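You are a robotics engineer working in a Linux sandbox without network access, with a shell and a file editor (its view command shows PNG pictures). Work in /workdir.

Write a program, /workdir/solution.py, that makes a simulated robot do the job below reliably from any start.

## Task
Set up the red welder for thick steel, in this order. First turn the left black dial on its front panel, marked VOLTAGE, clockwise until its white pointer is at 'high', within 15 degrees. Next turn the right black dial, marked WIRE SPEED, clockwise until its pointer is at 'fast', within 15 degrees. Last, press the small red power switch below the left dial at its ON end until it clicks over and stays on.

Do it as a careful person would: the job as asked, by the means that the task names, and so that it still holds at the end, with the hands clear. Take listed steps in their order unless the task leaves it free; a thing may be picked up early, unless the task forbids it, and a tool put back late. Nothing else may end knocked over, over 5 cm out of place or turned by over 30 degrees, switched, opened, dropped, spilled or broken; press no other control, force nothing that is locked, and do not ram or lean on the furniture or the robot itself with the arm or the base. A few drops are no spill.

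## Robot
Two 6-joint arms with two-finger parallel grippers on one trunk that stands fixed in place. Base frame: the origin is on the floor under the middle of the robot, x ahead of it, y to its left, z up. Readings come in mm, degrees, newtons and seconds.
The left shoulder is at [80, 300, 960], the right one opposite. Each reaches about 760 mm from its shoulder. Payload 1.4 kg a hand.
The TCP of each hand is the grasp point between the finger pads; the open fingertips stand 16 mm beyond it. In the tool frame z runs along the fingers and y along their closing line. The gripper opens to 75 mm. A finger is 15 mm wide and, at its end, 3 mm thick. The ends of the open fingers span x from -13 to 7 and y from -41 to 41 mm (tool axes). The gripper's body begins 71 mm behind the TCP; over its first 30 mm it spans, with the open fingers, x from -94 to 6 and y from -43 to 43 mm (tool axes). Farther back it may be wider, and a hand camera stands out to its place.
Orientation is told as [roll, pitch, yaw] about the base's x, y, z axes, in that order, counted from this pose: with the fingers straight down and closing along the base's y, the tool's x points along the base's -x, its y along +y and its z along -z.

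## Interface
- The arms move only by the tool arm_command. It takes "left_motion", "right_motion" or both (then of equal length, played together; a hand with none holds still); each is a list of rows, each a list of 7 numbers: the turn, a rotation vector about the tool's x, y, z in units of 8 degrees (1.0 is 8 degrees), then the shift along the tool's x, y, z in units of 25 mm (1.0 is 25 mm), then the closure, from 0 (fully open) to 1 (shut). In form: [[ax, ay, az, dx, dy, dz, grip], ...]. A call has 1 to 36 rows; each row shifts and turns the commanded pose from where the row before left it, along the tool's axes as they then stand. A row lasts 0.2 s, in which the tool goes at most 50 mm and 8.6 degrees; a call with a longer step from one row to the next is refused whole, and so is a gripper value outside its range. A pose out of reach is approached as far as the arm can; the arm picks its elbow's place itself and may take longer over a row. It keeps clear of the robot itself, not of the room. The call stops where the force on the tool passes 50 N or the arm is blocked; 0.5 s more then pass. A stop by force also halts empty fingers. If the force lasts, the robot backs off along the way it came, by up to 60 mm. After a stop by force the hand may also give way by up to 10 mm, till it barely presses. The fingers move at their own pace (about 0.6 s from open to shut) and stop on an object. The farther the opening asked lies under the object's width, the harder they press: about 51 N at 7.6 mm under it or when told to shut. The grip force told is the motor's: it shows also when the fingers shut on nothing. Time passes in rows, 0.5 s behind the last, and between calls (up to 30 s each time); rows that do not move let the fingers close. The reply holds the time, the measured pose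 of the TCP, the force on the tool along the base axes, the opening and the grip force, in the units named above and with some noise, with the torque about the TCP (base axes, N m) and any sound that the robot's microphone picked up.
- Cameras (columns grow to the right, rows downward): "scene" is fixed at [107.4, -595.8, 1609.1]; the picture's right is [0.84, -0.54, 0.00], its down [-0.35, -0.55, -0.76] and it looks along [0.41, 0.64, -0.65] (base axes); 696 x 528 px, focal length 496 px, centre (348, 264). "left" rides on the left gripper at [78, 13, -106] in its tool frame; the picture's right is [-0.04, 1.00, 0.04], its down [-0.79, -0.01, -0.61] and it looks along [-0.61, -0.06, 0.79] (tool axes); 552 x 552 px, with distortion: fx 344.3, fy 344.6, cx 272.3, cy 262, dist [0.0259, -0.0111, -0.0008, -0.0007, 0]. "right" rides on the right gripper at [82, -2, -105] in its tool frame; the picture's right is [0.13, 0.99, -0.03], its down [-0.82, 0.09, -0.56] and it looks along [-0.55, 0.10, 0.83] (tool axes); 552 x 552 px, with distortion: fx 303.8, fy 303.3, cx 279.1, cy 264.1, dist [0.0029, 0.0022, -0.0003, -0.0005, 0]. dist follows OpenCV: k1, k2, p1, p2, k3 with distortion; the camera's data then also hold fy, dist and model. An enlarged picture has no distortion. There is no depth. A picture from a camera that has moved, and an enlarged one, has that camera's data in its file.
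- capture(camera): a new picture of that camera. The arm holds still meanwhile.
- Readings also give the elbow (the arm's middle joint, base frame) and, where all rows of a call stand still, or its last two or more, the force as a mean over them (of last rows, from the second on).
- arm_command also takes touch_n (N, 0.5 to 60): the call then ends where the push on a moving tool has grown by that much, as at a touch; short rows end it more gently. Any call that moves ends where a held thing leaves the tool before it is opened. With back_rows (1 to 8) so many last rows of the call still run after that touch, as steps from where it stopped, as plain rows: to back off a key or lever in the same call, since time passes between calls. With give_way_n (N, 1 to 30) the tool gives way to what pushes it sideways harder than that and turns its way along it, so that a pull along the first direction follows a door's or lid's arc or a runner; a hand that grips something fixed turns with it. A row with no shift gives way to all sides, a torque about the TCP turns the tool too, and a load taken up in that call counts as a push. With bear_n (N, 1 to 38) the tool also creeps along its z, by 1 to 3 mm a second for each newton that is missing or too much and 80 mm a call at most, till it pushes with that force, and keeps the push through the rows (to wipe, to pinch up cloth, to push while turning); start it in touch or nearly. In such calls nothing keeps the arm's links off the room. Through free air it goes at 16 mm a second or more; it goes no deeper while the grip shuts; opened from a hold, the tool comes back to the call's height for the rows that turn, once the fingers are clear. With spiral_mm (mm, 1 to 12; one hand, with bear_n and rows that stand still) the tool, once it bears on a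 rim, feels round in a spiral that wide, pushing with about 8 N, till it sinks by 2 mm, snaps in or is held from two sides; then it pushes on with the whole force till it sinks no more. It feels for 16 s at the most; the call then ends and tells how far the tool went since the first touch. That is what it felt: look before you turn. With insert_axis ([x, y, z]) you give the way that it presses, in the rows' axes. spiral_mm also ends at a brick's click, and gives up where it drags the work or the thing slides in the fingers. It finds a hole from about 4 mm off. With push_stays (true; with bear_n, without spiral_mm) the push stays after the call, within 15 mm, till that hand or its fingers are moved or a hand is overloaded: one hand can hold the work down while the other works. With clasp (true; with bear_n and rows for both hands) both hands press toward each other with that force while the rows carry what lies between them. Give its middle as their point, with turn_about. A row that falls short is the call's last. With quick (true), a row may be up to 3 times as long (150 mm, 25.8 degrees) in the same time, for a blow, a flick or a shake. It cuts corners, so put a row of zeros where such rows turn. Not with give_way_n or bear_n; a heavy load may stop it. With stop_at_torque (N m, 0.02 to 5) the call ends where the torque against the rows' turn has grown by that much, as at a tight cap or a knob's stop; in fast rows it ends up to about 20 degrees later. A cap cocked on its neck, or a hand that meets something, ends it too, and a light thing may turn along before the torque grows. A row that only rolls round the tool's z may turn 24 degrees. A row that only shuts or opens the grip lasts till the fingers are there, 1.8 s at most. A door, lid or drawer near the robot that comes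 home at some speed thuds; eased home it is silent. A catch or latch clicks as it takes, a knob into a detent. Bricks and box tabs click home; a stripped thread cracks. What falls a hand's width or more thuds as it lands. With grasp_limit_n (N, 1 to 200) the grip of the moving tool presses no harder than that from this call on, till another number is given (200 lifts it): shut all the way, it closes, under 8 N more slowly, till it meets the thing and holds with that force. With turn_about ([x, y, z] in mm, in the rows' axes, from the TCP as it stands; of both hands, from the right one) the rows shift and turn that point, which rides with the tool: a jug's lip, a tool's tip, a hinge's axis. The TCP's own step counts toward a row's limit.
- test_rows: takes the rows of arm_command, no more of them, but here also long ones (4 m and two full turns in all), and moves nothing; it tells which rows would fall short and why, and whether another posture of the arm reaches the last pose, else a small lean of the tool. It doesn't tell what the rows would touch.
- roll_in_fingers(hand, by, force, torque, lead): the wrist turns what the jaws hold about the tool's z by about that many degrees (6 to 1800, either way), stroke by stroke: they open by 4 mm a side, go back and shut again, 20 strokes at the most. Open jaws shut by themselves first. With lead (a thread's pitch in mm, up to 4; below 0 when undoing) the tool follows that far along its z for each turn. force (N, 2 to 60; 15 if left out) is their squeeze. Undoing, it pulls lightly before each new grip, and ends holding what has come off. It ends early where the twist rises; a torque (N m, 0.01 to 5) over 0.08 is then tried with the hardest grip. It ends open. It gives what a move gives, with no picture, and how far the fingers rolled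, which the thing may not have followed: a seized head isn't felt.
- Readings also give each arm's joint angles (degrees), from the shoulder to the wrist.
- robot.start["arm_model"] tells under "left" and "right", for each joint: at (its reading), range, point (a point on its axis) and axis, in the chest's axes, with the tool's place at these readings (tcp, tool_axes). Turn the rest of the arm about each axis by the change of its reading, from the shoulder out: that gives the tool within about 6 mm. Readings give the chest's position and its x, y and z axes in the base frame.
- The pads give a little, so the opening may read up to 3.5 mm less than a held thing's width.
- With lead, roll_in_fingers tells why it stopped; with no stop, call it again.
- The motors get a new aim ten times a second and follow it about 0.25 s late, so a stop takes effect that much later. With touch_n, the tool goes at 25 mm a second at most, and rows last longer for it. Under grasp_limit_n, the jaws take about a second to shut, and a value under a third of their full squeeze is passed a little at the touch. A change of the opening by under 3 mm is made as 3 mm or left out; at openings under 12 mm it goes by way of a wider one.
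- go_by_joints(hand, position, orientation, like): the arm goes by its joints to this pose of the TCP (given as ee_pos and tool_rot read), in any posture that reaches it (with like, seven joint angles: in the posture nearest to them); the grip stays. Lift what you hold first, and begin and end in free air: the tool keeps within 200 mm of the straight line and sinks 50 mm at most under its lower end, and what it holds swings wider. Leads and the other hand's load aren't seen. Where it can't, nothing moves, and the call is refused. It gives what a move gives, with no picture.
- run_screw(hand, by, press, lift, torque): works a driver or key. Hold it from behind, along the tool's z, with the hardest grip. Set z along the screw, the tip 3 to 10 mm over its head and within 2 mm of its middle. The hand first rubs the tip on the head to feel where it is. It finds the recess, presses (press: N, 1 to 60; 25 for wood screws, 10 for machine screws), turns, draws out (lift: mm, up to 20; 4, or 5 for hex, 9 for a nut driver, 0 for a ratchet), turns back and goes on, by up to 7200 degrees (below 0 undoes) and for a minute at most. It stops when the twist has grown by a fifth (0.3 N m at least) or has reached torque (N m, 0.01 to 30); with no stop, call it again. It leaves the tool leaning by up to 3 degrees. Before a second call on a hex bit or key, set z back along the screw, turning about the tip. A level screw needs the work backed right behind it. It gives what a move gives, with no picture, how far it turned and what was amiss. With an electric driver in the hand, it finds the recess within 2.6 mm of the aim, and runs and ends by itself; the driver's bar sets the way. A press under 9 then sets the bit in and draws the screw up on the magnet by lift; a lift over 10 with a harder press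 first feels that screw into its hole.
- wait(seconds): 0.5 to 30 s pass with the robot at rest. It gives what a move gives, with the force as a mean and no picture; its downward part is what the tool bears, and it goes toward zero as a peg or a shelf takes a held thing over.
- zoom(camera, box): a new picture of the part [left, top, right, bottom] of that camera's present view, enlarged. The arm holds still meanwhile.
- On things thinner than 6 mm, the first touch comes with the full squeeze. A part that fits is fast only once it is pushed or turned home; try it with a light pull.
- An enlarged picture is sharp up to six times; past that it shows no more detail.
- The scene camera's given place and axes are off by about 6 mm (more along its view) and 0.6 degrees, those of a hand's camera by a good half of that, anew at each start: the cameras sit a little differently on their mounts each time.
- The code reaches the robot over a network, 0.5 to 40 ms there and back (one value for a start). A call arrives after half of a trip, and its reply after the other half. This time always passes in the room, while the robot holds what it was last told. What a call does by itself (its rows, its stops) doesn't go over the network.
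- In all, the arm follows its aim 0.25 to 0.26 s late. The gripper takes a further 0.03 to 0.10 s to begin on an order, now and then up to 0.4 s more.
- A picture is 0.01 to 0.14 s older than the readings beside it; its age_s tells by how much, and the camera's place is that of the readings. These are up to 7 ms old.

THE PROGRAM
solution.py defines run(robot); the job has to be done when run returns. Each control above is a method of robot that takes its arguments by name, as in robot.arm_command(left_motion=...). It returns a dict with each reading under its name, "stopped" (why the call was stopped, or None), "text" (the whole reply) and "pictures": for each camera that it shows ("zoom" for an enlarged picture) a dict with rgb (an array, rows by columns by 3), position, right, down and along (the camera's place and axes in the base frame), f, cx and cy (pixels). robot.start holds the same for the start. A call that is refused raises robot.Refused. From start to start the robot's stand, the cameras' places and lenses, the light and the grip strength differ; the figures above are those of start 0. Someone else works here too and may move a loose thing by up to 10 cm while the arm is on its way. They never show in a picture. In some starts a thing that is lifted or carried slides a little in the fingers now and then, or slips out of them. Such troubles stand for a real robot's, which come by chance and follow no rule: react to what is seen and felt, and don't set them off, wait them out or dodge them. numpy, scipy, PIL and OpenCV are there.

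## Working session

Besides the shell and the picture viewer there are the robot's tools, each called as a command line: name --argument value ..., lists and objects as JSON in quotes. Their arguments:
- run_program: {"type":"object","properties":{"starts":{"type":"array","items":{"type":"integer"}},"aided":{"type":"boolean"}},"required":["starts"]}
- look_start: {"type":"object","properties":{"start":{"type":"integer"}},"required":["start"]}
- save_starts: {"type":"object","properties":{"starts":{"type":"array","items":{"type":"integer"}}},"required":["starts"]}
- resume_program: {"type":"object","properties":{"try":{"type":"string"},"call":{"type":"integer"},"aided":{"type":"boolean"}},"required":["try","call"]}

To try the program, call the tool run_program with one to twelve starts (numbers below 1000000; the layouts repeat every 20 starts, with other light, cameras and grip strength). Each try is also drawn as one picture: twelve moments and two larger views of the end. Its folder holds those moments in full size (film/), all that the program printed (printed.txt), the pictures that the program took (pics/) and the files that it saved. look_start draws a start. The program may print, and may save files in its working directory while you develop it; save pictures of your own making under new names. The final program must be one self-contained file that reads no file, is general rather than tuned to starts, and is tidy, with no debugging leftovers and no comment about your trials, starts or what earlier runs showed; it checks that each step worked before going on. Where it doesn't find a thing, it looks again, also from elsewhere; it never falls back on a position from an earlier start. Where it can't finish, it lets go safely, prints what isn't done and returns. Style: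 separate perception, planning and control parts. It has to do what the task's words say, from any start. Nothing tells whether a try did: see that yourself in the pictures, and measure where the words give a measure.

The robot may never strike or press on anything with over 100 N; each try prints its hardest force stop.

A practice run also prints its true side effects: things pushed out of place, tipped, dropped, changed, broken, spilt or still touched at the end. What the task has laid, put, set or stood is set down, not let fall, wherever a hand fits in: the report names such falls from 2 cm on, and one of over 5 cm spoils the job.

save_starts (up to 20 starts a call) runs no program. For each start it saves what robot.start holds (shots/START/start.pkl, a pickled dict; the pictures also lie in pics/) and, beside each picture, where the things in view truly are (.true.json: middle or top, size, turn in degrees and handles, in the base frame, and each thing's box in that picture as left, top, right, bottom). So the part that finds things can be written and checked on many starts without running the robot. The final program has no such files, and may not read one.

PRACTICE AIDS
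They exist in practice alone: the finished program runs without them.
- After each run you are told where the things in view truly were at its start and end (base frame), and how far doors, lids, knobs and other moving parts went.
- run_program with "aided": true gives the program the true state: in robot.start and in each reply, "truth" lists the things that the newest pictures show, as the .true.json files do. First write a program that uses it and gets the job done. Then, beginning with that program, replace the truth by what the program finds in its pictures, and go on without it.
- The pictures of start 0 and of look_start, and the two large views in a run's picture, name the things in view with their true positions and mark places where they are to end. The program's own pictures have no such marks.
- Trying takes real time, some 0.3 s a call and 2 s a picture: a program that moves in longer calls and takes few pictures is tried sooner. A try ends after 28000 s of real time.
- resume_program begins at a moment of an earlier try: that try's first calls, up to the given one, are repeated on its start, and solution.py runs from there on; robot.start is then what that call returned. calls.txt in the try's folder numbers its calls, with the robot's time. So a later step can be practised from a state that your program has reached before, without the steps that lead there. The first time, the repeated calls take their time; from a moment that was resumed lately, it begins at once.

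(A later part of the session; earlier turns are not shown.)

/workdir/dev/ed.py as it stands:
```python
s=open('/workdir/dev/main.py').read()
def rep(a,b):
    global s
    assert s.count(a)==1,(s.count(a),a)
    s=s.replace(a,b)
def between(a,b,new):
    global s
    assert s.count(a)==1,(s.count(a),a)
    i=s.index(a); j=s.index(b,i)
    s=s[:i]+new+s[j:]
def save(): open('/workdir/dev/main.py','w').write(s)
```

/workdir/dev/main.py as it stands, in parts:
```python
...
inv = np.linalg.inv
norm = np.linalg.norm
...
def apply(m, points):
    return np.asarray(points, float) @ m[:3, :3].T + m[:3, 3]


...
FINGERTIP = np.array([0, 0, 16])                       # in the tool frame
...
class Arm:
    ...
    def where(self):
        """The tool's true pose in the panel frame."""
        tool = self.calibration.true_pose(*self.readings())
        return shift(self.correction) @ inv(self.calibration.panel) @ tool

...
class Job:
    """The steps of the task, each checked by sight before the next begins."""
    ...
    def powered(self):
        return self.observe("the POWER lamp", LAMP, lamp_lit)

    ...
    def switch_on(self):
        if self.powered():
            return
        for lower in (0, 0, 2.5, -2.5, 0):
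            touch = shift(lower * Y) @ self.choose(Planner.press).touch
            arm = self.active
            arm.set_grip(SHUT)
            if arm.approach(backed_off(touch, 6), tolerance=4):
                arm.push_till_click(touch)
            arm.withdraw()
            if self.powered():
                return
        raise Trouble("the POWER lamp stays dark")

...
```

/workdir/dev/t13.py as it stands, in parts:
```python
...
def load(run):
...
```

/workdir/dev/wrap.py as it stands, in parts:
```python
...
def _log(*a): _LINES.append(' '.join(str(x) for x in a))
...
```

run_program --starts '[1,4,7,10,14,16,17,35]' --aided true

```text
start 1: the program ran to its end; ended at 126 s after 73 calls; force stops 0; side effects: none; picture: runs/010_start1/film.png
truly, at the start (base frame, mm): voltage dial middle [688.0, 110.0, 1186.0], turned to -30.0 degrees (shut -90.0, open 90.0); wire speed dial middle [680.0, -6.0, 1186.0], turned to 40.0 degrees (shut -120.0, open 120.0); welder power switch middle [695.0, 115.0, 1085.0], turned to -12.0 degrees (shut -12.0, open 12.0); earth lead middle [414.0, 253.0, 723.0]; vice jaw middle [388.0, -162.0, 1001.0], slid to -0.0 (shut 0.0, open 84.0); vice screw bar middle [309.0, -157.0, 976.0], turned to -0.0 degrees (shut 0.0, open 200.0); magnetic earth clamp middle [600.0, 359.0, 962.0], turned -94.0 degrees; water bottle middle [638.0, -220.0, 1069.0], turned 177.0 degrees
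truly, at the end (base frame, mm): voltage dial middle [688.0, 110.0, 1186.0], turned to 89.5 degrees (shut -90.0, open 90.0); wire speed dial middle [680.0, -6.0, 1186.0], turned to 114.4 degrees (shut -120.0, open 120.0); welder power switch middle [695.0, 115.0, 1087.0], turned to 11.9 degrees (shut -12.0, open 12.0); vice jaw middle [388.0, -162.0, 1001.0], slid to -0.0 (shut 0.0, open 84.0); vice screw bar middle [309.0, -157.0, 976.0], turned to -0.0 degrees (shut 0.0, open 200.0); water bottle cap middle [638.0, -220.0, 1206.0], turned 177.0 degrees; water bottle middle [638.0, -220.0, 1069.0], turned 177.0 degrees; magnetic earth clamp middle [600.0, 359.0, 962.0], turned -94.0 degrees
truly, parts that move: voltage dial turns from -90 (shut) to 90 (open) degrees: -30 at the start, -30.2 to 89.5 on the way, 89.5 at the end; wire speed dial turns from -120 (shut) to 120 (open) degrees: 40 at the start, 40 to 114.4 on the way, 114.4 at the end; welder power switch turns from -12 (shut) to 12 (open) degrees: -12 at the start, -12 to 11.9 on the way, 11.9 at the end; vice jaw slides from 0 (shut) to 84 (open) mm: -0 at the start, -0 to -0 on the way, -0 at the end; vice screw bar turns from 0 (shut) to 200 (open) degrees: -0 at the start, -0 to -0 on the way, -0 at the end; wire spool door turns from 0 (shut) to 90 (open) degrees: 0 at the start, 0 to 0 on the way, 0 at the end; gas valve turns from 0 (shut) to 180 (open) degrees: 0 at the start, 0 to 0 on the way, 0 at the end; flow gauge needle turns from -120 (shut) to 120 (open) degrees: -120 at the start, -120 to -120 on the way, -120 at the end
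Done: VOLTAGE to 'high'
Done: WIRE SPEED to 'fast'
Done: power switch on

start 4: the program ran to its end; ended at 168 s after 89 calls; force stops 0; side effects: none; picture: runs/010_start4/film.png
truly, at the start (base frame, mm): voltage dial middle [711.0, 64.0, 1034.0], turned to -30.0 degrees (shut -90.0, open 90.0); wire speed dial middle [715.0, -37.0, 1034.0], turned to 40.0 degrees (shut -120.0, open 120.0); welder power switch middle [717.0, 69.0, 945.0], turned to -12.0 degrees (shut -12.0, open 12.0); vice screw bar middle [407.0, -204.0, 850.0], turned to -0.0 degrees (shut 0.0, open 200.0); vice jaw middle [476.0, -201.0, 872.0], slid to -0.0 (shut 0.0, open 74.0); magnetic earth clamp middle [611.0, 272.0, 838.0], turned -87.0 degrees; earth lead middle [458.0, 162.0, 628.0]; short steel tube middle [712.0, 416.0, 863.0], turned -87.0 degrees; short steel tube middle [718.0, 481.0, 863.0], turned -87.0 degrees; steel practice plate middle [734.0, 567.0, 810.0], turned -59.0 degrees; sanding block middle [829.0, 359.0, 821.0], turned -20.0 degrees; rusty coil spring middle [829.0, 223.0, 951.0], turned -159.0 degrees
truly, at the end (base frame, mm): voltage dial middle [711.0, 64.0, 1034.0], turned to 89.6 degrees (shut -90.0, open 90.0); wire speed dial middle [715.0, -37.0, 1034.0], turned to 114.9 degrees (shut -120.0, open 120.0); welder power switch middle [717.0, 69.0, 947.0], turned to 12.0 degrees (shut -12.0, open 12.0); vice screw bar middle [407.0, -204.0, 850.0], turned to -0.0 degrees (shut 0.0, open 200.0); vice jaw middle [476.0, -201.0, 872.0], slid to -0.0 (shut 0.0, open 74.0)
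truly, parts that move: voltage dial turns from -90 (shut) to 90 (open) degrees: -30 at the start, -30 to 89.6 on the way, 89.6 at the end; wire speed dial turns from -120 (shut) to 120 (open) degrees: 40 at the start, 40 to 115.1 on the way, 114.9 at the end; welder power switch turns from -12 (shut) to 12 (open) degrees: -12 at the start, -12 to 12 on the way, 12 at the end; vice screw bar turns from 0 (shut) to 200 (open) degrees: -0 at the start, -0 to -0 on the way, -0 at the end; vice jaw slides from 0 (shut) to 74 (open) mm: -0 at the start, -0 to -0 on the way, -0 at the end; wire spool door turns from 0 (shut) to 90 (open) degrees: 0 at the start, 0 to 0 on the way, 0 at the end; wire spool turns from 0 (shut) to 360 (open) degrees: 0 at the start, 0 to 0 on the way, 0 at the end; gas valve turns from 0 (shut) to 180 (open) degrees: 0 at the start, 0 to 0 on the way, 0 at the end
Done: VOLTAGE to 'high'
Done: WIRE SPEED to 'fast'
Done: power switch on

start 7: the program ran to its end; ended at 150 s after 87 calls; force stops 0; side effects: none; picture: runs/010_start7/film.png
truly, at the start (base frame, mm): voltage dial middle [686.0, 24.0, 1083.0], turned to -30.0 degrees (shut -90.0, open 90.0); wire speed dial middle [690.0, -82.0, 1083.0], turned to 40.0 degrees (shut -120.0, open 120.0); welder power switch middle [692.0, 29.0, 991.0], turned to -12.0 degrees (shut -12.0, open 12.0); vice screw bar middle [369.0, -254.0, 892.0], turned to 0.0 degrees (shut 0.0, open 200.0); vice jaw middle [441.0, -251.0, 915.0], slid to 0.0 (shut 0.0, open 77.0); magnetic earth clamp middle [582.0, 240.0, 879.0], turned -88.0 degrees; earth lead middle [423.0, 126.0, 661.0]; short steel tube middle [663.0, 411.0, 905.0], turned -61.0 degrees; steel practice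 plate middle [701.0, 537.0, 850.0], turned -97.0 degrees
truly, at the end (base frame, mm): voltage dial middle [686.0, 24.0, 1083.0], turned to 89.4 degrees (shut -90.0, open 90.0); wire speed dial middle [690.0, -82.0, 1083.0], turned to 114.5 degrees (shut -120.0, open 120.0); welder power switch middle [692.0, 29.0, 992.0], turned to 11.9 degrees (shut -12.0, open 12.0); vice jaw middle [441.0, -251.0, 915.0], slid to 0.0 (shut 0.0, open 77.0); vice screw bar middle [369.0, -254.0, 892.0], turned to 0.0 degrees (shut 0.0, open 200.0)
truly, parts that move: voltage dial turns from -90 (shut) to 90 (open) degrees: -30 at the start, -30.1 to 89.4 on the way, 89.4 at the end; wire speed dial turns from -120 (shut) to 120 (open) degrees: 40 at the start, 40 to 114.5 on the way, 114.5 at the end; welder power switch turns from -12 (shut) to 12 (open) degrees: -12 at the start, -12 to 11.9 on the way, 11.9 at the end; vice screw bar turns from 0 (shut) to 200 (open) degrees: 0 at the start, 0 to 0 on the way, 0 at the end; vice jaw slides from 0 (shut) to 77 (open) mm: 0 at the start, 0 to 0 on the way, 0 at the end; wire spool door turns from 0 (shut) to 90 (open) degrees: 0 at the start, 0 to 0 on the way, 0 at the end; gas valve turns from 0 (shut) to 180 (open) degrees: 0 at the start, 0 to 0 on the way, 0 at the end; flow gauge needle turns from -120 (shut) to 120 (open) degrees: -120 at the start, -120 to -120 on the way, -120 at the end
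Done: VOLTAGE to 'high'
Done: WIRE SPEED to 'fast'
Done: power switch on

start 10: the program ran to its end; ended at 157 s after 84 calls; force stops 0; side effects: none; picture: runs/010_start10/film.png
truly, at the start (base frame, mm): voltage dial middle [705.0, -91.0, 1043.0], turned to -30.0 degrees (shut -90.0, open 90.0); wire speed dial middle [696.0, -193.0, 1043.0], turned to 40.0 degrees (shut -120.0, open 120.0); welder power switch middle [712.0, -87.0, 954.0], turned to -12.0 degrees (shut -12.0, open 12.0); vice screw bar middle [364.0, -317.0, 857.0], turned to 0.0 degrees (shut 0.0, open 200.0); vice jaw middle [433.0, -324.0, 880.0], slid to 0.0 (shut 0.0, open 75.0); magnetic earth clamp middle [634.0, 132.0, 845.0], turned -95.0 degrees; short steel tube middle [738.0, 223.0, 870.0], turned -61.0 degrees; earth lead middle [466.0, 42.0, 633.0]
truly, at the end (base frame, mm): voltage dial middle [705.0, -91.0, 1043.0], turned to 89.6 degrees (shut -90.0, open 90.0); wire speed dial middle [696.0, -193.0, 1043.0], turned to 114.9 degrees (shut -120.0, open 120.0); welder power switch middle [712.0, -87.0, 955.0], turned to 11.9 degrees (shut -12.0, open 12.0); vice jaw middle [433.0, -324.0, 880.0], slid to 0.0 (shut 0.0, open 75.0); vice screw bar middle [364.0, -317.0, 857.0], turned to 0.0 degrees (shut 0.0, open 200.0)
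truly, parts that move: voltage dial turns from -90 (shut) to 90 (open) degrees: -30 at the start, -30.2 to 89.6 on the way, 89.6 at the end; wire speed dial turns from -120 (shut) to 120 (open) degrees: 40 at the start, 40 to 115 on the way, 114.9 at the end; welder power switch turns from -12 (shut) to 12 (open) degrees: -12 at the start, -12 to 11.9 on the way, 11.9 at the end; vice screw bar turns from 0 (shut) to 200 (open) degrees: 0 at the start, 0 to 0 on the way, 0 at the end; vice jaw slides from 0 (shut) to 75 (open) mm: 0 at the start, 0 to 0 on the way, 0 at the end; wire spool door turns from 0 (shut) to 90 (open) degrees: 0 at the start, 0 to 0 on the way, 0 at the end; gas valve turns from 0 (shut) to 180 (open) degrees: 0 at the start, 0 to 0 on the way, 0 at the end; degreaser spray bottle trigger turns from 0 (shut) to 20 (open) degrees: -0 at the start, -0 to -0 on the way, -0 at the end
Done: VOLTAGE to 'high'
Done: WIRE SPEED to 'fast'
Done: power switch on

start 14: the program ran to its end; ended at 130 s after 75 calls; force stops 0; side effects: none; picture: runs/010_start14/film.png
truly, at the start (base frame, mm): voltage dial middle [640.0, 73.0, 1038.0], turned to -30.0 degrees (shut -90.0, open 90.0); wire speed dial middle [652.0, -28.0, 1038.0], turned to 40.0 degrees (shut -120.0, open 120.0); welder power switch middle [646.0, 79.0, 949.0], turned to -12.0 degrees (shut -12.0, open 12.0); vice screw bar middle [354.0, -218.0, 853.0], turned to 0.0 degrees (shut 0.0, open 200.0); magnetic earth clamp middle [525.0, 275.0, 841.0], turned -83.0 degrees; vice jaw middle [423.0, -210.0, 875.0], slid to 0.0 (shut 0.0, open 74.0); short steel tube middle [617.0, 401.0, 866.0], turned -44.0 degrees; earth lead middle [379.0, 153.0,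 630.0]; short steel tube middle [644.0, 486.0, 866.0], turned -94.0 degrees; steel practice plate middle [612.0, 573.0, 813.0], turned -60.0 degrees; paint tin middle [665.0, -161.0, 883.0], turned 41.0 degrees; sanding block middle [751.0, 442.0, 824.0], turned 18.0 degrees; lid middle [665.0, -161.0, 958.0], turned 41.0 degrees
truly, at the end (base frame, mm): voltage dial middle [640.0, 73.0, 1038.0], turned to 89.9 degrees (shut -90.0, open 90.0); wire speed dial middle [652.0, -28.0, 1038.0], turned to 113.6 degrees (shut -120.0, open 120.0); welder power switch middle [646.0, 79.0, 950.0], turned to 12.0 degrees (shut -12.0, open 12.0); vice jaw middle [423.0, -210.0, 875.0], slid to 0.0 (shut 0.0, open 74.0); vice screw bar middle [354.0, -218.0, 853.0], turned to 0.0 degrees (shut 0.0, open 200.0)
truly, parts that move: voltage dial turns from -90 (shut) to 90 (open) degrees: -30 at the start, -30 to 90 on the way, 89.9 at the end; wire speed dial turns from -120 (shut) to 120 (open) degrees: 40 at the start, 40 to 113.7 on the way, 113.6 at the end; welder power switch turns from -12 (shut) to 12 (open) degrees: -12 at the start, -12 to 12 on the way, 12 at the end; vice screw bar turns from 0 (shut) to 200 (open) degrees: 0 at the start, 0 to 0 on the way, 0 at the end; vice jaw slides from 0 (shut) to 74 (open) mm: 0 at the start, 0 to 0 on the way, 0 at the end; wire spool door turns from 0 (shut) to 90 (open) degrees: 0 at the start, 0 to 0 on the way, 0 at the end; gas valve turns from 0 (shut) to 180 (open) degrees: 0 at the start, 0 to 0 on the way, 0 at the end; degreaser spray bottle trigger turns from 0 (shut) to 20 (open) degrees: -0 at the start, -0 to -0 on the way, -0 at the end
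Done: VOLTAGE to 'high'
Done: WIRE SPEED to 'fast'
Done: power switch on

start 16: the program ran to its end; ended at 127 s after 70 calls; force stops 0; side effects: none; picture: runs/010_start16/film.png
truly, at the start (base frame, mm): voltage dial middle [688.0, 84.0, 1046.0], turned to -30.0 degrees (shut -90.0, open 90.0); wire speed dial middle [700.0, -18.0, 1046.0], turned to 40.0 degrees (shut -120.0, open 120.0); welder power switch middle [694.0, 89.0, 957.0], turned to -12.0 degrees (shut -12.0, open 12.0); vice screw bar middle [400.0, -207.0, 860.0], turned to 0.0 degrees (shut 0.0, open 200.0); magnetic earth clamp middle [574.0, 287.0, 848.0], turned -84.0 degrees; vice jaw middle [469.0, -199.0, 883.0], slid to 0.0 (shut 0.0, open 75.0); earth lead middle [427.0, 165.0, 636.0]; short steel tube middle [666.0, 438.0, 874.0], turned -84.0 degrees; short steel tube middle [668.0, 504.0, 874.0], turned -84.0 degrees; pein hammer middle [790.0, 295.0, 944.0], turned 55.0 degrees; steel practice plate middle [654.0, 595.0, 820.0], turned -88.0 degrees; sanding block middle [812.0, 440.0, 832.0], turned 0.0 degrees
truly, at the end (base frame, mm): wire speed dial middle [700.0, -18.0, 1046.0], turned to 114.1 degrees (shut -120.0, open 120.0); welder power switch middle [694.0, 89.0, 958.0], turned to 12.0 degrees (shut -12.0, open 12.0); vice screw bar middle [400.0, -207.0, 860.0], turned to 0.0 degrees (shut 0.0, open 200.0); vice jaw middle [469.0, -199.0, 883.0], slid to 0.0 (shut 0.0, open 75.0)
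truly, parts that move: voltage dial turns from -90 (shut) to 90 (open) degrees: -30 at the start, -30.1 to 89.6 on the way, 89.6 at the end; wire speed dial turns from -120 (shut) to 120 (open) degrees: 40 at the start, 40 to 114.1 on the way, 114.1 at the end; welder power switch turns from -12 (shut) to 12 (open) degrees: -12 at the start, -12 to 12 on the way, 12 at the end; vice screw bar turns from 0 (shut) to 200 (open) degrees: 0 at the start, 0 to 0 on the way, 0 at the end; vice jaw slides from 0 (shut) to 75 (open) mm: 0 at the start, 0 to 0 on the way, 0 at the end; wire spool door turns from 0 (shut) to 90 (open) degrees: 0 at the start, 0 to 0 on the way, 0 at the end; gas valve turns from 0 (shut) to 180 (open) degrees: 0 at the start, 0 to 0 on the way, 0 at the end; flow gauge needle turns from -120 (shut) to 120 (open) degrees: -120 at the start, -120 to -120 on the way, -120 at the end
Done: VOLTAGE to 'high'
Done: WIRE SPEED to 'fast'
Done: power switch on

start 17: the program ran to its end; ended at 159 s after 89 calls; force stops 0; side effects: none; picture: runs/010_start17/film.png
truly, at the start (base frame, mm): voltage dial middle [666.0, 41.0, 1152.0], turned to -30.0 degrees (shut -90.0, open 90.0); wire speed dial middle [667.0, -72.0, 1152.0], turned to 40.0 degrees (shut -120.0, open 120.0); welder power switch middle [673.0, 47.0, 1054.0], turned to -12.0 degrees (shut -12.0, open 12.0); vice screw bar middle [318.0, -247.0, 947.0], turned to -0.0 degrees (shut 0.0, open 200.0); vice jaw middle [395.0, -246.0, 972.0], slid to -0.0 (shut 0.0, open 82.0); earth lead middle [389.0, 159.0, 700.0]; magnetic earth clamp middle [562.0, 277.0, 934.0], turned -89.0 degrees; spray can middle [584.0, -214.0, 992.0], turned 97.0 degrees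; lid middle [584.0, -214.0, 1078.0], turned 97.0 degrees; spray can middle [752.0, -237.0, 992.0], turned 52.0 degrees; short steel tube middle [704.0, 432.0, 962.0], turned -132.0 degrees; short steel tube middle [688.0, 505.0, 962.0], turned -89.0 degrees
truly, at the end (base frame, mm): voltage dial middle [666.0, 41.0, 1152.0], turned to 89.6 degrees (shut -90.0, open 90.0); wire speed dial middle [667.0, -72.0, 1152.0], turned to 114.7 degrees (shut -120.0, open 120.0); welder power switch middle [673.0, 47.0, 1055.0], turned to 11.9 degrees (shut -12.0, open 12.0); vice jaw middle [395.0, -246.0, 972.0], slid to -0.0 (shut 0.0, open 82.0); vice screw bar middle [318.0, -247.0, 947.0], turned to -0.0 degrees (shut 0.0, open 200.0); lid middle [584.0, -214.0, 1078.0], turned 97.0 degrees; spray can middle [584.0, -214.0, 992.0], turned 97.0 degrees; magnetic earth clamp middle [562.0, 277.0, 934.0], turned -89.0 degrees
truly, parts that move: voltage dial turns from -90 (shut) to 90 (open) degrees: -30 at the start, -30.2 to 89.6 on the way, 89.6 at the end; wire speed dial turns from -120 (shut) to 120 (open) degrees: 40 at the start, 40 to 114.7 on the way, 114.7 at the end; welder power switch turns from -12 (shut) to 12 (open) degrees: -12 at the start, -12 to 11.9 on the way, 11.9 at the end; vice screw bar turns from 0 (shut) to 200 (open) degrees: -0 at the start, -0 to -0 on the way, -0 at the end; vice jaw slides from 0 (shut) to 82 (open) mm: -0 at the start, -0 to -0 on the way, -0 at the end; wire spool door turns from 0 (shut) to 90 (open) degrees: 0 at the start, 0 to 0 on the way, 0 at the end; gas valve turns from 0 (shut) to 180 (open) degrees: 0 at the start, 0 to 0 on the way, 0 at the end
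Done: VOLTAGE to 'high'
Done: WIRE SPEED to 'fast'
Done: power switch on

start 35: the program ran to its end; ended at 123 s after 74 calls; force stops 0; side effects: none; picture: runs/010_start35/film.png
truly, at the start (base frame, mm): voltage dial middle [699.0, 142.0, 1194.0], turned to -30.0 degrees (shut -90.0, open 90.0); wire speed dial middle [712.0, 26.0, 1194.0], turned to 40.0 degrees (shut -120.0, open 120.0); welder power switch middle [705.0, 149.0, 1092.0], turned to -12.0 degrees (shut -12.0, open 12.0); vice screw bar middle [369.0, -189.0, 981.0], turned to -0.0 degrees (shut 0.0, open 200.0); vice jaw middle [448.0, -181.0, 1007.0], slid to -0.0 (shut 0.0, open 85.0); magnetic earth clamp middle [568.0, 375.0, 968.0], turned -84.0 degrees; earth lead middle [402.0, 236.0, 725.0]
truly, at the end (base frame, mm): voltage dial middle [699.0, 142.0, 1194.0], turned to 89.2 degrees (shut -90.0, open 90.0); wire speed dial middle [712.0, 26.0, 1194.0], turned to 114.5 degrees (shut -120.0, open 120.0); welder power switch middle [705.0, 149.0, 1093.0], turned to 12.0 degrees (shut -12.0, open 12.0); vice screw bar middle [369.0, -189.0, 981.0], turned to -0.0 degrees (shut 0.0, open 200.0); vice jaw middle [448.0, -181.0, 1007.0], slid to -0.0 (shut 0.0, open 85.0); magnetic earth clamp middle [568.0, 375.0, 968.0], turned -84.0 degrees
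truly, parts that move: voltage dial turns from -90 (shut) to 90 (open) degrees: -30 at the start, -30.6 to 89.2 on the way, 89.2 at the end; wire speed dial turns from -120 (shut) to 120 (open) degrees: 40 at the start, 39.8 to 114.5 on the way, 114.5 at the end; welder power switch turns from -12 (shut) to 12 (open) degrees: -12 at the start, -12 to 12 on the way, 12 at the end; vice screw bar turns from 0 (shut) to 200 (open) degrees: -0 at the start, -0 to -0 on the way, -0 at the end; vice jaw slides from 0 (shut) to 85 (open) mm: -0 at the start, -0 to -0 on the way, -0 at the end; wire spool door turns from 0 (shut) to 90 (open) degrees: 0 at the start, 0 to 0 on the way, 0 at the end; gas valve turns from 0 (shut) to 180 (open) degrees: 0 at the start, 0 to 0 on the way, 0 at the end
Done: VOLTAGE to 'high'
Done: WIRE SPEED to 'fast'
Done: power switch on
```

```bash
cd /workdir && python3 dev/summ.py 010
```

```text
010_start1 grips l39 l40 | approaches 3 | looks 17 failed 1 | Fmax 15@43 slide | ptr err -0.6..1.6 | pushes 6 [-59.   84.8 -10.5] ['-9.8', '-7.9', '-7.1'] True
010_start4 grips l34 r35 | approaches 3 | looks 23 failed 0 | Fmax 16@83 nudge | ptr err -0.7..1.7 | pushes 6 [-60.5  88.2 -12.4] ['-11.5', '-14.6', '-8.2'] True
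010_start7 grips l36 r37 | approaches 3 | looks 23 failed 0 | Fmax 12@77 nudge | ptr err -0.7..4.3 | pushes 6 [-60.6  84.9 -10.2] ['-8.4', '-9.2', '-8.6'] True
010_start10 grips r34 r36 | approaches 3 | looks 23 failed 0 | Fmax 12@79 nudge | ptr err -1.0..2.0 | pushes 3 [-60.8  85.2 -14. ] ['-6.1', '-9.6', '-10.5'] True
010_start14 grips l35 l35 | approaches 3 | looks 16 failed 0 | Fmax 17@68 nudge | ptr err -0.6..1.9 | pushes 10 [-58.6  83.5  -9.9] ['-16.3', '-14.8', '-15.3'] True
010_start16 grips l36 l36 | approaches 3 | looks 16 failed 0 | Fmax 11@44 slide | ptr err -0.6..5.0 | pushes 5 [-60.   85.6 -11.8] ['-8.6', '-7.2', '-7.0'] True
010_start17 grips l38 r39 | approaches 3 | looks 23 failed 0 | Fmax 14@37 travel | ptr err -0.7..2.0 | pushes 6 [-59.8  84.  -10.7] ['-7.2', '-6.9', '-7.9'] True
010_start35 grips l40 l40 | approaches 3 | looks 16 failed 1 | Fmax 17@68 nudge | ptr err -0.4..1.6 | pushes 9 [-58.7  84.  -10.1] ['-12.8', '-15.7', '-10.0'] True
```

View /workdir/runs/010_start17/film.png

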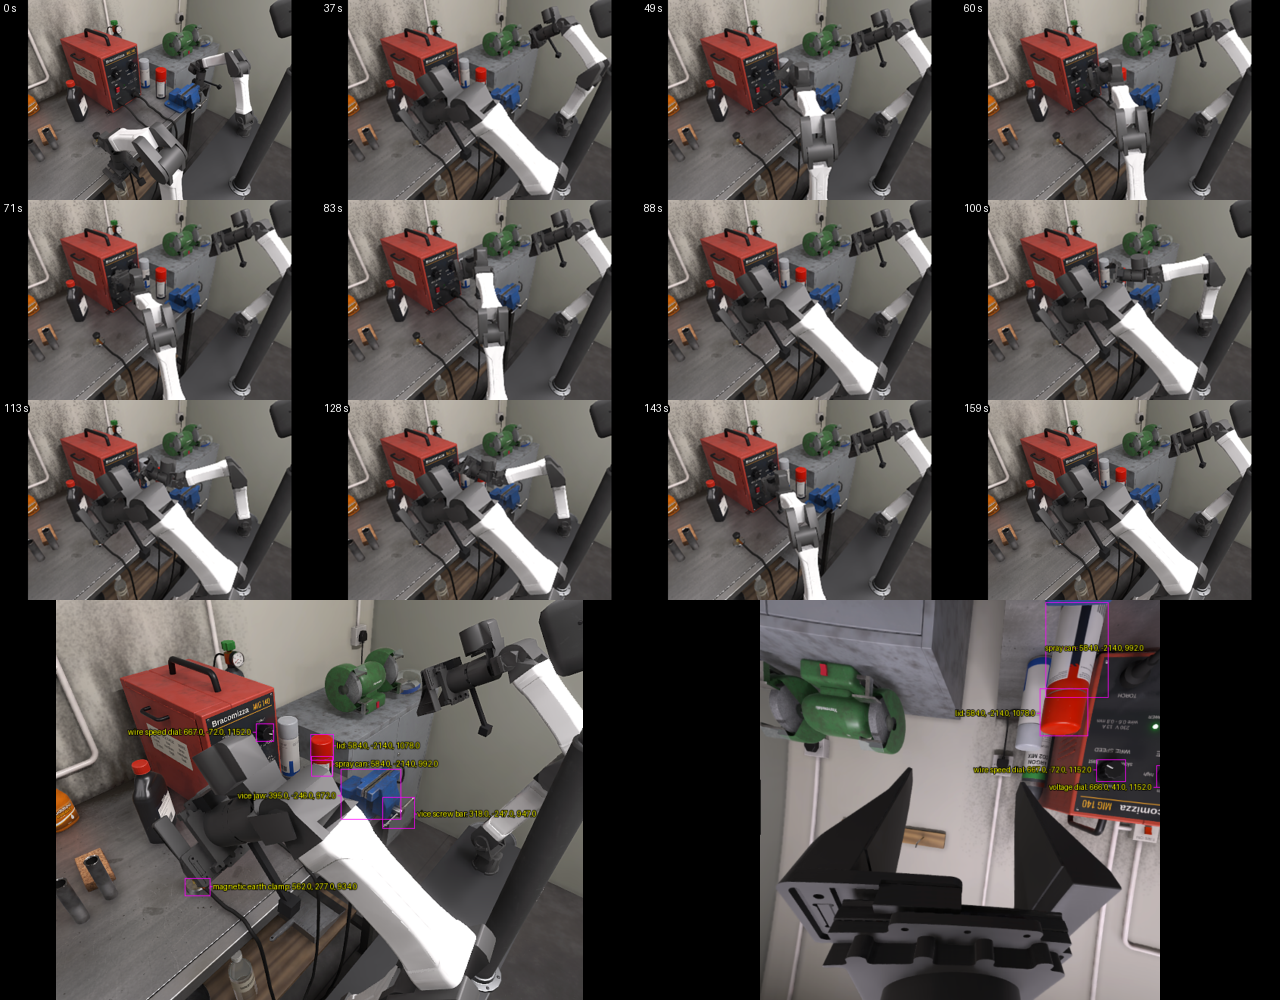

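```bash
cd /workdir && ls shots/0 shots/0/pics; python3 - <<'E'
import json,glob,numpy as np
print(open(glob.glob('shots/17/pics/*scene*.true.json')[0]).read()[:1500])
for s in range(40):
    things={}
    for f in glob.glob(f'shots/{s}/pics/*.true.json'):
        d=json.load(open(f)); d=d if isinstance(d,list) else d.get('things',d)
        for t in d:
            p=t.get('middle') or t.get('top'); things[(t['name'],tuple(p))]=t
    v=[k[1] for k in things if k[0]=='voltage dial']; w=[k[1] for k in things if k[0]=='wire speed dial']
    print(s,v,w)
    for (n,p),t in things.items():
        if n.split()[0] not in('voltage','wire','welder','vice','earth','magnetic') and w and np.hypot(p[0]-w[0][0],p[1]-w[0][1]-55)<380: print('      ',n,p,t.get('size'))
E
```

```text
shots/0:
pics
start.pkl

shots/0/pics:
000_left.json
000_left.png
000_left.true.json
000_right.json
000_right.png
000_right.true.json
000_scene.json
000_scene.png
000_scene.true.json
{"time_s": 0.0, "things": [{"name": "voltage dial", "centre": [666.0, 41.0, 1152.0], "handles": [[665.0, 41.0, 1152.0]], "moves": "turns", "axis": [1.0, 0.01, 0.0], "pivot": [680.0, 42.0, 1152.0], "now": -30.0, "shut_open": [-90.0, 90.0], "box": [220, 183, 245, 207]}, {"name": "wire speed dial", "centre": [667.0, -72.0, 1152.0], "handles": [[667.0, -72.0, 1152.0]], "moves": "turns", "axis": [1.0, 0.01, 0.0], "pivot": [681.0, -72.0, 1152.0], "now": 40.0, "shut_open": [-120.0, 120.0], "box": [264, 163, 286, 185]}, {"name": "welder power switch", "centre": [673.0, 47.0, 1054.0], "handles": [[669.0, 47.0, 1053.0]], "moves": "turns", "axis": [-0.01, 1.0, 0.0], "pivot": [676.0, 47.0, 1055.0], "now": -12.0, "shut_open": [-12.0, 12.0], "box": [232, 229, 242, 245]}, {"name": "vice screw bar", "centre": [318.0, -247.0, 947.0], "handles":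 [[316.0, -247.0, 947.0]], "moves": "turns", "axis": [1.0, 0.01, 0.0], "pivot": [334.0, -247.0, 947.0], "now": -0.0, "shut_open": [0.0, 200.0], "box": [431, 260, 473, 301]}, {"name": "vice jaw", "centre": [395.0, -246.0, 972.0], "moves": "slides", "axis": [-1.0, -0.01, 0.0], "now": -0.0, "shut_open": [0.0, 82.0], "box": [375, 223, 455, 289]}, {"name": "earth lead", "centre": [389.0, 159.0, 700.0], "corners": [[638.0, 46.0, 962.0], [527.0, 276.0, 922.0], [344.0, 268.0, 744.0], [352.0, 67.0, 817.0]], "top_z": 962.0, "box": [252, 276, 349, 528]}, {"name": "magnetic earth clamp", "centre": [562.0, 277.0, 934.0], "size": [58.0, 70.0, 68.0], "yaw": -89.0, "tiTraceback (most recent call last):
  File "<stdin>", line 8, in <module>
TypeError: 'NoneType' object is not iterable
```

```bash
cd /workdir && cat > dev/clutter.py <<'E'
import json,glob,numpy as np,sys,os
def things(s):
    T={}
    for f in glob.glob(f'shots/{s}/pics/*.true.json'):
        for t in json.load(open(f))['things']:
            p=t.get('centre') or t.get('top')
            if p: T[(t['name'],tuple(p))]=t
    return T
def frame(T):
    v=[t for k,t in T.items() if k[0]=='voltage dial']; w=[t for k,t in T.items() if k[0]=='wire speed dial']
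    if not(v and w): return None
    v,w=np.array(v[0]['pivot']),np.array(w[0]['pivot'])
    s=np.linalg.norm(w-v)/110; x=(w-v)/np.linalg.norm(w-v); y=np.array([0,0,-1.]); z=np.cross(x,y)
    M=np.eye(4); M[:3,:3]=np.c_[x,y,z]; M[:3,3]=(v+w)/2
    return M,s
if __name__=='__main__':
  for s in sorted(map(int,os.listdir('shots')),key=lambda s:(s%20,s)):
    T=things(s); F=frame(T)
    if not F: print(s,'no dials'); continue
    M,sc=F
    print(s,M[:3,3].round(),'%.2f'%sc)
    for (n,p),t in T.items():
        q=(np.linalg.inv(M)@np.r_[p,1])[:3]
        if n.split()[0] not in('voltage','wire','welder','vice','earth','magnetic') and abs(q[0])<380 and q[2]<60: print('      ',n,q.round(),t.get('size'))
E
python3 dev/clutter.py
```

```text
0 [ 718.   18. 1094.] 0.97
       white spirit bottle [183. 119. -62.] [73.0, 73.0, 236.0]
       lid [183.   9. -62.] [34.0, 34.0, 21.0]
20 [ 718.   18. 1094.] 0.97
       white spirit bottle [183. 119. -62.] [73.0, 73.0, 236.0]
       lid [183.   9. -62.] [34.0, 34.0, 21.0]
1 [ 698.   51. 1186.] 1.06
       water bottle [274. 117. -41.] [84.0, 84.0, 283.0]
21 [ 698.   51. 1186.] 1.06
       water bottle [274. 117. -41.] [84.0, 84.0, 283.0]
2 [ 664. -137. 1053.] 0.93
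       spray can [239. 145. -34.] [62.0, 62.0, 166.0]
       lid [239.  67. -34.] [62.0, 62.0, 48.0]
       short steel tube [-371.  172.   -5.] [28.0, 28.0, 112.0]
22 [ 664. -137. 1053.] 0.93
       spray can [239. 145. -34.] [62.0, 62.0, 166.0]
       lid [239.  67. -34.] [62.0, 62.0, 48.0]
       short steel tube [-371.  172.   -5.] [28.0, 28.0, 112.0]
3 [ 725.  -21. 1043.] 0.93
23 [ 725.  -21. 1043.] 0.93
       short steel tube [-355.  173.   -1.] [28.0, 28.0, 112.0]
4 [ 726.   14. 1034.] 0.93
24 [ 726.   14. 1034.] 0.93
5 [ 771.  -44. 1191.] 1.06
25 [ 771.  -44. 1191.] 1.06
6 [ 672.   46. 1199.] 1.06
26 [ 672.   46. 1199.] 1.06
7 [ 701.  -28. 1083.] 0.96
27 [ 701.  -28. 1083.] 0.96
       short steel tube [-357.  178.   -1.] [29.0, 29.0, 115.0]
8 [ 752.   12. 1189.] 1.07
28 [ 752.   12. 1189.] 1.07
9 [ 672. -123. 1084.] 0.97
       water bottle [246. 107. -65.] [77.0, 77.0, 259.0]
       water bottle cap [246. -18. -65.] [34.0, 34.0, 15.0]
29 [ 672. -123. 1084.] 0.97
       water bottle [246. 107. -65.] [77.0, 77.0, 259.0]
       water bottle cap [246. -18. -65.] [34.0, 34.0, 15.0]
10 [ 714. -143. 1043.] 0.93
       short steel tube [-367.  173.   -8.] [28.0, 28.0, 112.0]
30 [ 714. -143. 1043.] 0.93
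       short steel tube [-367.  173.   -8.] [28.0, 28.0, 112.0]
11 [ 750.  -30. 1157.] 1.03
       rusty coil spring [239.  92. -67.] [143.0, 143.0, 319.0]
31 [ 750.  -30. 1157.] 1.03
       rusty coil spring [239.  92. -67.] [143.0, 143.0, 319.0]
12 [ 724.   55. 1176.] 1.04
32 [ 724.   55. 1176.] 1.04
13 [ 644.  -96. 1045.] 0.92
       short steel tube [-345.  170.   -7.] [28.0, 28.0, 111.0]
33 [ 644.  -96. 1045.] 0.92
       short steel tube [-345.  170.   -7.] [28.0, 28.0, 111.0]
       lid [185.  66. -54.] [61.0, 61.0, 47.0]
       spray can [185. 143. -54.] [61.0, 61.0, 165.0]
14 [ 658.   24. 1038.] 0.93
       short steel tube [-379.  172.   -1.] [28.0, 28.0, 112.0]
       paint tin [185. 155. -13.] [138.0, 138.0, 146.0]
       lid [185.  80. -13.] [137.0, 137.0, 3.0]
34 [ 658.   24. 1038.] 0.93
       short steel tube [-379.  172.   -1.] [28.0, 28.0, 112.0]
       paint tin [185. 155. -13.] [138.0, 138.0, 146.0]
       lid [185.  80. -13.] [137.0, 137.0, 3.0]
15 [ 720.   86. 1194.] 1.07
35 [ 720.   86. 1194.] 1.07
16 [ 706.   34. 1046.] 0.93
36 [ 706.   34. 1046.] 0.93
17 [ 680.  -15. 1152.] 1.04
       spray can [198. 160. -98.] [68.0, 68.0, 184.0]
       lid [198.  74. -98.] [68.0, 68.0, 53.0]
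37 [ 680.  -15. 1152.] 1.04
       spray can [202. 160. -98.] [68.0, 68.0, 184.0]
       lid [202.  74. -98.] [68.0, 68.0, 53.0]
18 [ 730.   38. 1203.] 1.07
38 [ 730.   38. 1203.] 1.07
19 [ 676.  -14. 1062.] 0.94
       short steel tube [-363.  173.   45.] [28.0, 28.0, 112.0]
       water bottle [231. 104. -11.] [75.0, 75.0, 251.0]
       water bottle cap [231. -18. -11.] [33.0, 33.0, 15.0]
39 [ 676.  -14. 1062.] 0.94
       water bottle [231. 104. -11.] [75.0, 75.0, 251.0]
       water bottle cap [231. -18. -11.] [33.0, 33.0, 15.0]
```

```bash
cd /workdir && cp dev/main.py dev/main_v3.py && cat > dev/edit4.py <<'E'
from ed import *
rep('''        if self.powered():
            return
        for lower in''','''        for lower in''')
save()
E
python3 dev/edit4.py && diff dev/main_v3.py dev/main.py
cat > dev/fault.py <<'E'

# ---- fault injection
_cnt = {'search': 0, 'read': 0, 'lamp': 0}
_osearch = search_panel
def search_panel(view):
    _cnt['search'] += 1
    return None if _cnt['search'] <= 9 else _osearch(view)
_oobs = Job.observe
def _obs(s, name, place, read):
    n = [0]
    near = norm(apply(s.active.where(), FINGERTIP)[:2] - place[:2]) < 70
    def rd(sighting):
        n[0] += 1
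        v = read(sighting)
        _log('   READ', name, n[0], v)
        if 'lamp' in name:
            if _cnt['lamp'] == 0 and n[0] < 3 + near: return None
            _cnt['lamp'] += 1
            return False
        return None if n[0] < 3 + near else v
    return _oobs(s, name, place, rd)
Job.observe = _obs
E
cat dev/main.py dev/wrap.py dev/fault.py > solution.py
```

```text
857,858d856
<         if self.powered():
<             return
```

run_program --starts '[20,31,29,26]' --aided true

```text
start 20: the program ran to its end; ended at 68 s after 30 calls; force stops 0; side effects: none; picture: runs/011_start20/film.png
truly, at the start (base frame, mm): voltage dial middle [698.0, 70.0, 1094.0], turned to -30.0 degrees (shut -90.0, open 90.0); wire speed dial middle [711.0, -36.0, 1094.0], turned to 40.0 degrees (shut -120.0, open 120.0); welder power switch middle [704.0, 75.0, 1002.0], turned to -12.0 degrees (shut -12.0, open 12.0); vice screw bar middle [400.0, -234.0, 901.0], turned to 0.0 degrees (shut 0.0, open 200.0); vice jaw middle [472.0, -225.0, 925.0], slid to 0.0 (shut 0.0, open 78.0); magnetic earth clamp middle [578.0, 280.0, 889.0], turned -83.0 degrees; earth lead middle [427.0, 153.0, 669.0]; short steel tube middle [646.0, 458.0, 915.0], turned -131.0 degrees; short steel tube middle [726.0, 513.0, 915.0], turned -94.0 degrees; white spirit bottle middle [678.0, -171.0, 975.0], turned -20.0 degrees; steel practice plate middle [654.0, 602.0, 859.0], turned -81.0 degrees; sanding block middle [799.0, 381.0, 871.0], turned 26.0 degrees; lid middle [678.0, -171.0, 1085.0], turned -20.0 degrees
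truly, at the end (base frame, mm): voltage dial middle [698.0, 70.0, 1094.0], turned to -30.0 degrees (shut -90.0, open 90.0); wire speed dial middle [711.0, -36.0, 1094.0], turned to 40.0 degrees (shut -120.0, open 120.0); welder power switch middle [704.0, 75.0, 1002.0], turned to -12.0 degrees (shut -12.0, open 12.0); vice jaw middle [472.0, -225.0, 925.0], slid to 0.0 (shut 0.0, open 78.0); lid middle [678.0, -171.0, 1085.0], turned -20.0 degrees
truly, parts that move: voltage dial turns from -90 (shut) to 90 (open) degrees: -30 at the start, -30 to -30 on the way, -30 at the end; wire speed dial turns from -120 (shut) to 120 (open) degrees: 40 at the start, 40 to 40 on the way, 40 at the end; welder power switch turns from -12 (shut) to 12 (open) degrees: -12 at the start, -12 to -12 on the way, -12 at the end; vice screw bar turns from 0 (shut) to 200 (open) degrees: 0 at the start, 0 to 0 on the way, 0 at the end; vice jaw slides from 0 (shut) to 78 (open) mm: 0 at the start, 0 to 0 on the way, 0 at the end
Not done: VOLTAGE to 'high', WIRE SPEED to 'fast', power switch on (the welder's panel was not found)

start 31: the program ran to its end; ended at 145 s after 82 calls; force stops 0; side effects: none; picture: runs/011_start31/film.png
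truly, at the start (base frame, mm): voltage dial middle [736.0, 26.0, 1157.0], turned to -30.0 degrees (shut -90.0, open 90.0); wire speed dial middle [737.0, -87.0, 1157.0], turned to 40.0 degrees (shut -120.0, open 120.0); welder power switch middle [743.0, 31.0, 1058.0], turned to -12.0 degrees (shut -12.0, open 12.0); vice screw bar middle [387.0, -260.0, 952.0], turned to -0.0 degrees (shut 0.0, open 200.0); vice jaw middle [464.0, -259.0, 977.0], slid to -0.0 (shut 0.0, open 82.0); magnetic earth clamp middle [634.0, 261.0, 939.0], turned -90.0 degrees; earth lead middle [461.0, 145.0, 706.0]; rusty coil spring middle [686.0, -270.0, 1065.0], turned -81.0 degrees; short steel tube middle [771.0, 380.0, 967.0], turned -99.0 degrees; wood varnish tin middle [820.0, 196.0, 965.0], turned -71.0 degrees
truly, at the end (base frame, mm): voltage dial middle [736.0, 26.0, 1157.0], turned to 29.5 degrees (shut -90.0, open 90.0); wire speed dial middle [737.0, -87.0, 1157.0], turned to 40.0 degrees (shut -120.0, open 120.0); welder power switch middle [743.0, 31.0, 1058.0], turned to -12.0 degrees (shut -12.0, open 12.0); vice screw bar middle [387.0, -260.0, 952.0], turned to -0.0 degrees (shut 0.0, open 200.0); vice jaw middle [464.0, -259.0, 977.0], slid to -0.0 (shut 0.0, open 82.0); rusty coil spring middle [686.0, -270.0, 1065.0], turned -81.0 degrees; magnetic earth clamp middle [634.0, 261.0, 939.0], turned -90.0 degrees
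truly, parts that move: voltage dial turns from -90 (shut) to 90 (open) degrees: -30 at the start, -30 to 29.5 on the way, 29.5 at the end; wire speed dial turns from -120 (shut) to 120 (open) degrees: 40 at the start, 40 to 40 on the way, 40 at the end; welder power switch turns from -12 (shut) to 12 (open) degrees: -12 at the start, -12 to -12 on the way, -12 at the end; vice screw bar turns from 0 (shut) to 200 (open) degrees: -0 at the start, -0 to -0 on the way, -0 at the end; vice jaw slides from 0 (shut) to 82 (open) mm: -0 at the start, -0 to -0 on the way, -0 at the end; wire spool door turns from 0 (shut) to 90 (open) degrees: 0 at the start, 0 to 0 on the way, 0 at the end; wire spool turns from 0 (shut) to 360 (open) degrees: 0 at the start, 0 to 0 on the way, 0 at the end; gas valve turns from 0 (shut) to 180 (open) degrees: 0 at the start, 0 to 0 on the way, 0 at the end
Not done: VOLTAGE to 'high', WIRE SPEED to 'fast', power switch on (the pointer of VOLTAGE cannot be seen)

start 29: the program ran to its end; ended at 67 s after 29 calls; force stops 0; side effects: none; picture: runs/011_start29/film.png
truly, at the start (base frame, mm): voltage dial middle [665.0, -69.0, 1084.0], turned to -30.0 degrees (shut -90.0, open 90.0); wire speed dial middle [654.0, -174.0, 1084.0], turned to 40.0 degrees (shut -120.0, open 120.0); welder power switch middle [672.0, -64.0, 992.0], turned to -12.0 degrees (shut -12.0, open 12.0); vice jaw middle [380.0, -305.0, 915.0], slid to 0.0 (shut 0.0, open 77.0); vice screw bar middle [309.0, -297.0, 892.0], turned to 0.0 degrees (shut 0.0, open 200.0); water bottle middle [582.0, -361.0, 977.0], turned 102.0 degrees; magnetic earth clamp middle [596.0, 162.0, 880.0], turned -96.0 degrees; water bottle cap middle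 [582.0, -361.0, 1102.0], turned 102.0 degrees; short steel tube middle [704.0, 273.0, 906.0], turned -86.0 degrees; earth lead middle [420.0, 73.0, 660.0]; rusty coil spring middle [758.0, -350.0, 998.0], turned -59.0 degrees; short steel tube middle [767.0, 364.0, 906.0], turned -85.0 degrees; steel practice plate middle [741.0, 458.0, 850.0], turned -94.0 degrees
truly, at the end (base frame, mm): voltage dial middle [665.0, -69.0, 1084.0], turned to -30.0 degrees (shut -90.0, open 90.0); wire speed dial middle [654.0, -174.0, 1084.0], turned to 40.0 degrees (shut -120.0, open 120.0); welder power switch middle [672.0, -64.0, 992.0], turned to -12.0 degrees (shut -12.0, open 12.0); water bottle cap middle [582.0, -361.0, 1102.0], turned 102.0 degrees; vice jaw middle [380.0, -305.0, 915.0], slid to 0.0 (shut 0.0, open 77.0); vice screw bar middle [309.0, -297.0, 892.0], turned to 0.0 degrees (shut 0.0, open 200.0); water bottle middle [582.0, -361.0, 977.0], turned 102.0 degrees
truly, parts that move: voltage dial turns from -90 (shut) to 90 (open) degrees: -30 at the start, -30 to -30 on the way, -30 at the end; wire speed dial turns from -120 (shut) to 120 (open) degrees: 40 at the start, 40 to 40 on the way, 40 at the end; welder power switch turns from -12 (shut) to 12 (open) degrees: -12 at the start, -12 to -12 on the way, -12 at the end; vice jaw slides from 0 (shut) to 77 (open) mm: 0 at the start, 0 to 0 on the way, 0 at the end; vice screw bar turns from 0 (shut) to 200 (open) degrees: 0 at the start, 0 to 0 on the way, 0 at the end; gas valve turns from 0 (shut) to 180 (open) degrees: 0 at the start, 0 to 0 on the way, 0 at the end
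Not done: VOLTAGE to 'high', WIRE SPEED to 'fast', power switch on (the welder's panel was not found)

start 26: the program ran to its end; ended at 89 s after 47 calls; force stops 0; side effects: none; picture: runs/011_start26/film.png
truly, at the start (base frame, mm): voltage dial middle [655.0, 104.0, 1199.0], turned to -30.0 degrees (shut -90.0, open 90.0); wire speed dial middle [660.0, -13.0, 1199.0], turned to 40.0 degrees (shut -120.0, open 120.0); welder power switch middle [662.0, 109.0, 1097.0], turned to -12.0 degrees (shut -12.0, open 12.0); vice screw bar middle [304.0, -204.0, 987.0], turned to -0.0 degrees (shut 0.0, open 200.0); vice jaw middle [383.0, -200.0, 1013.0], slid to -0.0 (shut 0.0, open 85.0); magnetic earth clamp middle [542.0, 344.0, 974.0], turned -88.0 degrees; earth lead middle [366.0, 218.0, 732.0]
truly, at the end (base frame, mm): voltage dial middle [655.0, 104.0, 1199.0], turned to -30.0 degrees (shut -90.0, open 90.0); wire speed dial middle [660.0, -13.0, 1199.0], turned to 40.0 degrees (shut -120.0, open 120.0); welder power switch middle [662.0, 109.0, 1097.0], turned to -12.0 degrees (shut -12.0, open 12.0); vice jaw middle [383.0, -200.0, 1013.0], slid to -0.0 (shut 0.0, open 85.0); vice screw bar middle [304.0, -204.0, 987.0], turned to -0.0 degrees (shut 0.0, open 200.0)
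truly, parts that move: voltage dial turns from -90 (shut) to 90 (open) degrees: -30 at the start, -30 to -30 on the way, -30 at the end; wire speed dial turns from -120 (shut) to 120 (open) degrees: 40 at the start, 40 to 40 on the way, 40 at the end; welder power switch turns from -12 (shut) to 12 (open) degrees: -12 at the start, -12 to -12 on the way, -12 at the end; vice screw bar turns from 0 (shut) to 200 (open) degrees: -0 at the start, -0 to -0 on the way, -0 at the end; vice jaw slides from 0 (shut) to 85 (open) mm: -0 at the start, -0 to -0 on the way, -0 at the end; wire spool door turns from 0 (shut) to 90 (open) degrees: 0 at the start, 0 to 0 on the way, 0 at the end; wire spool turns from 0 (shut) to 360 (open) degrees: 0 at the start, 0 to 0 on the way, 0 at the end; gas valve turns from 0 (shut) to 180 (open) degrees: 0 at the start, 0 to 0 on the way, 0 at the end
Not done: VOLTAGE to 'high', WIRE SPEED to 'fast', power switch on (the pointer of VOLTAGE cannot be seen)
```

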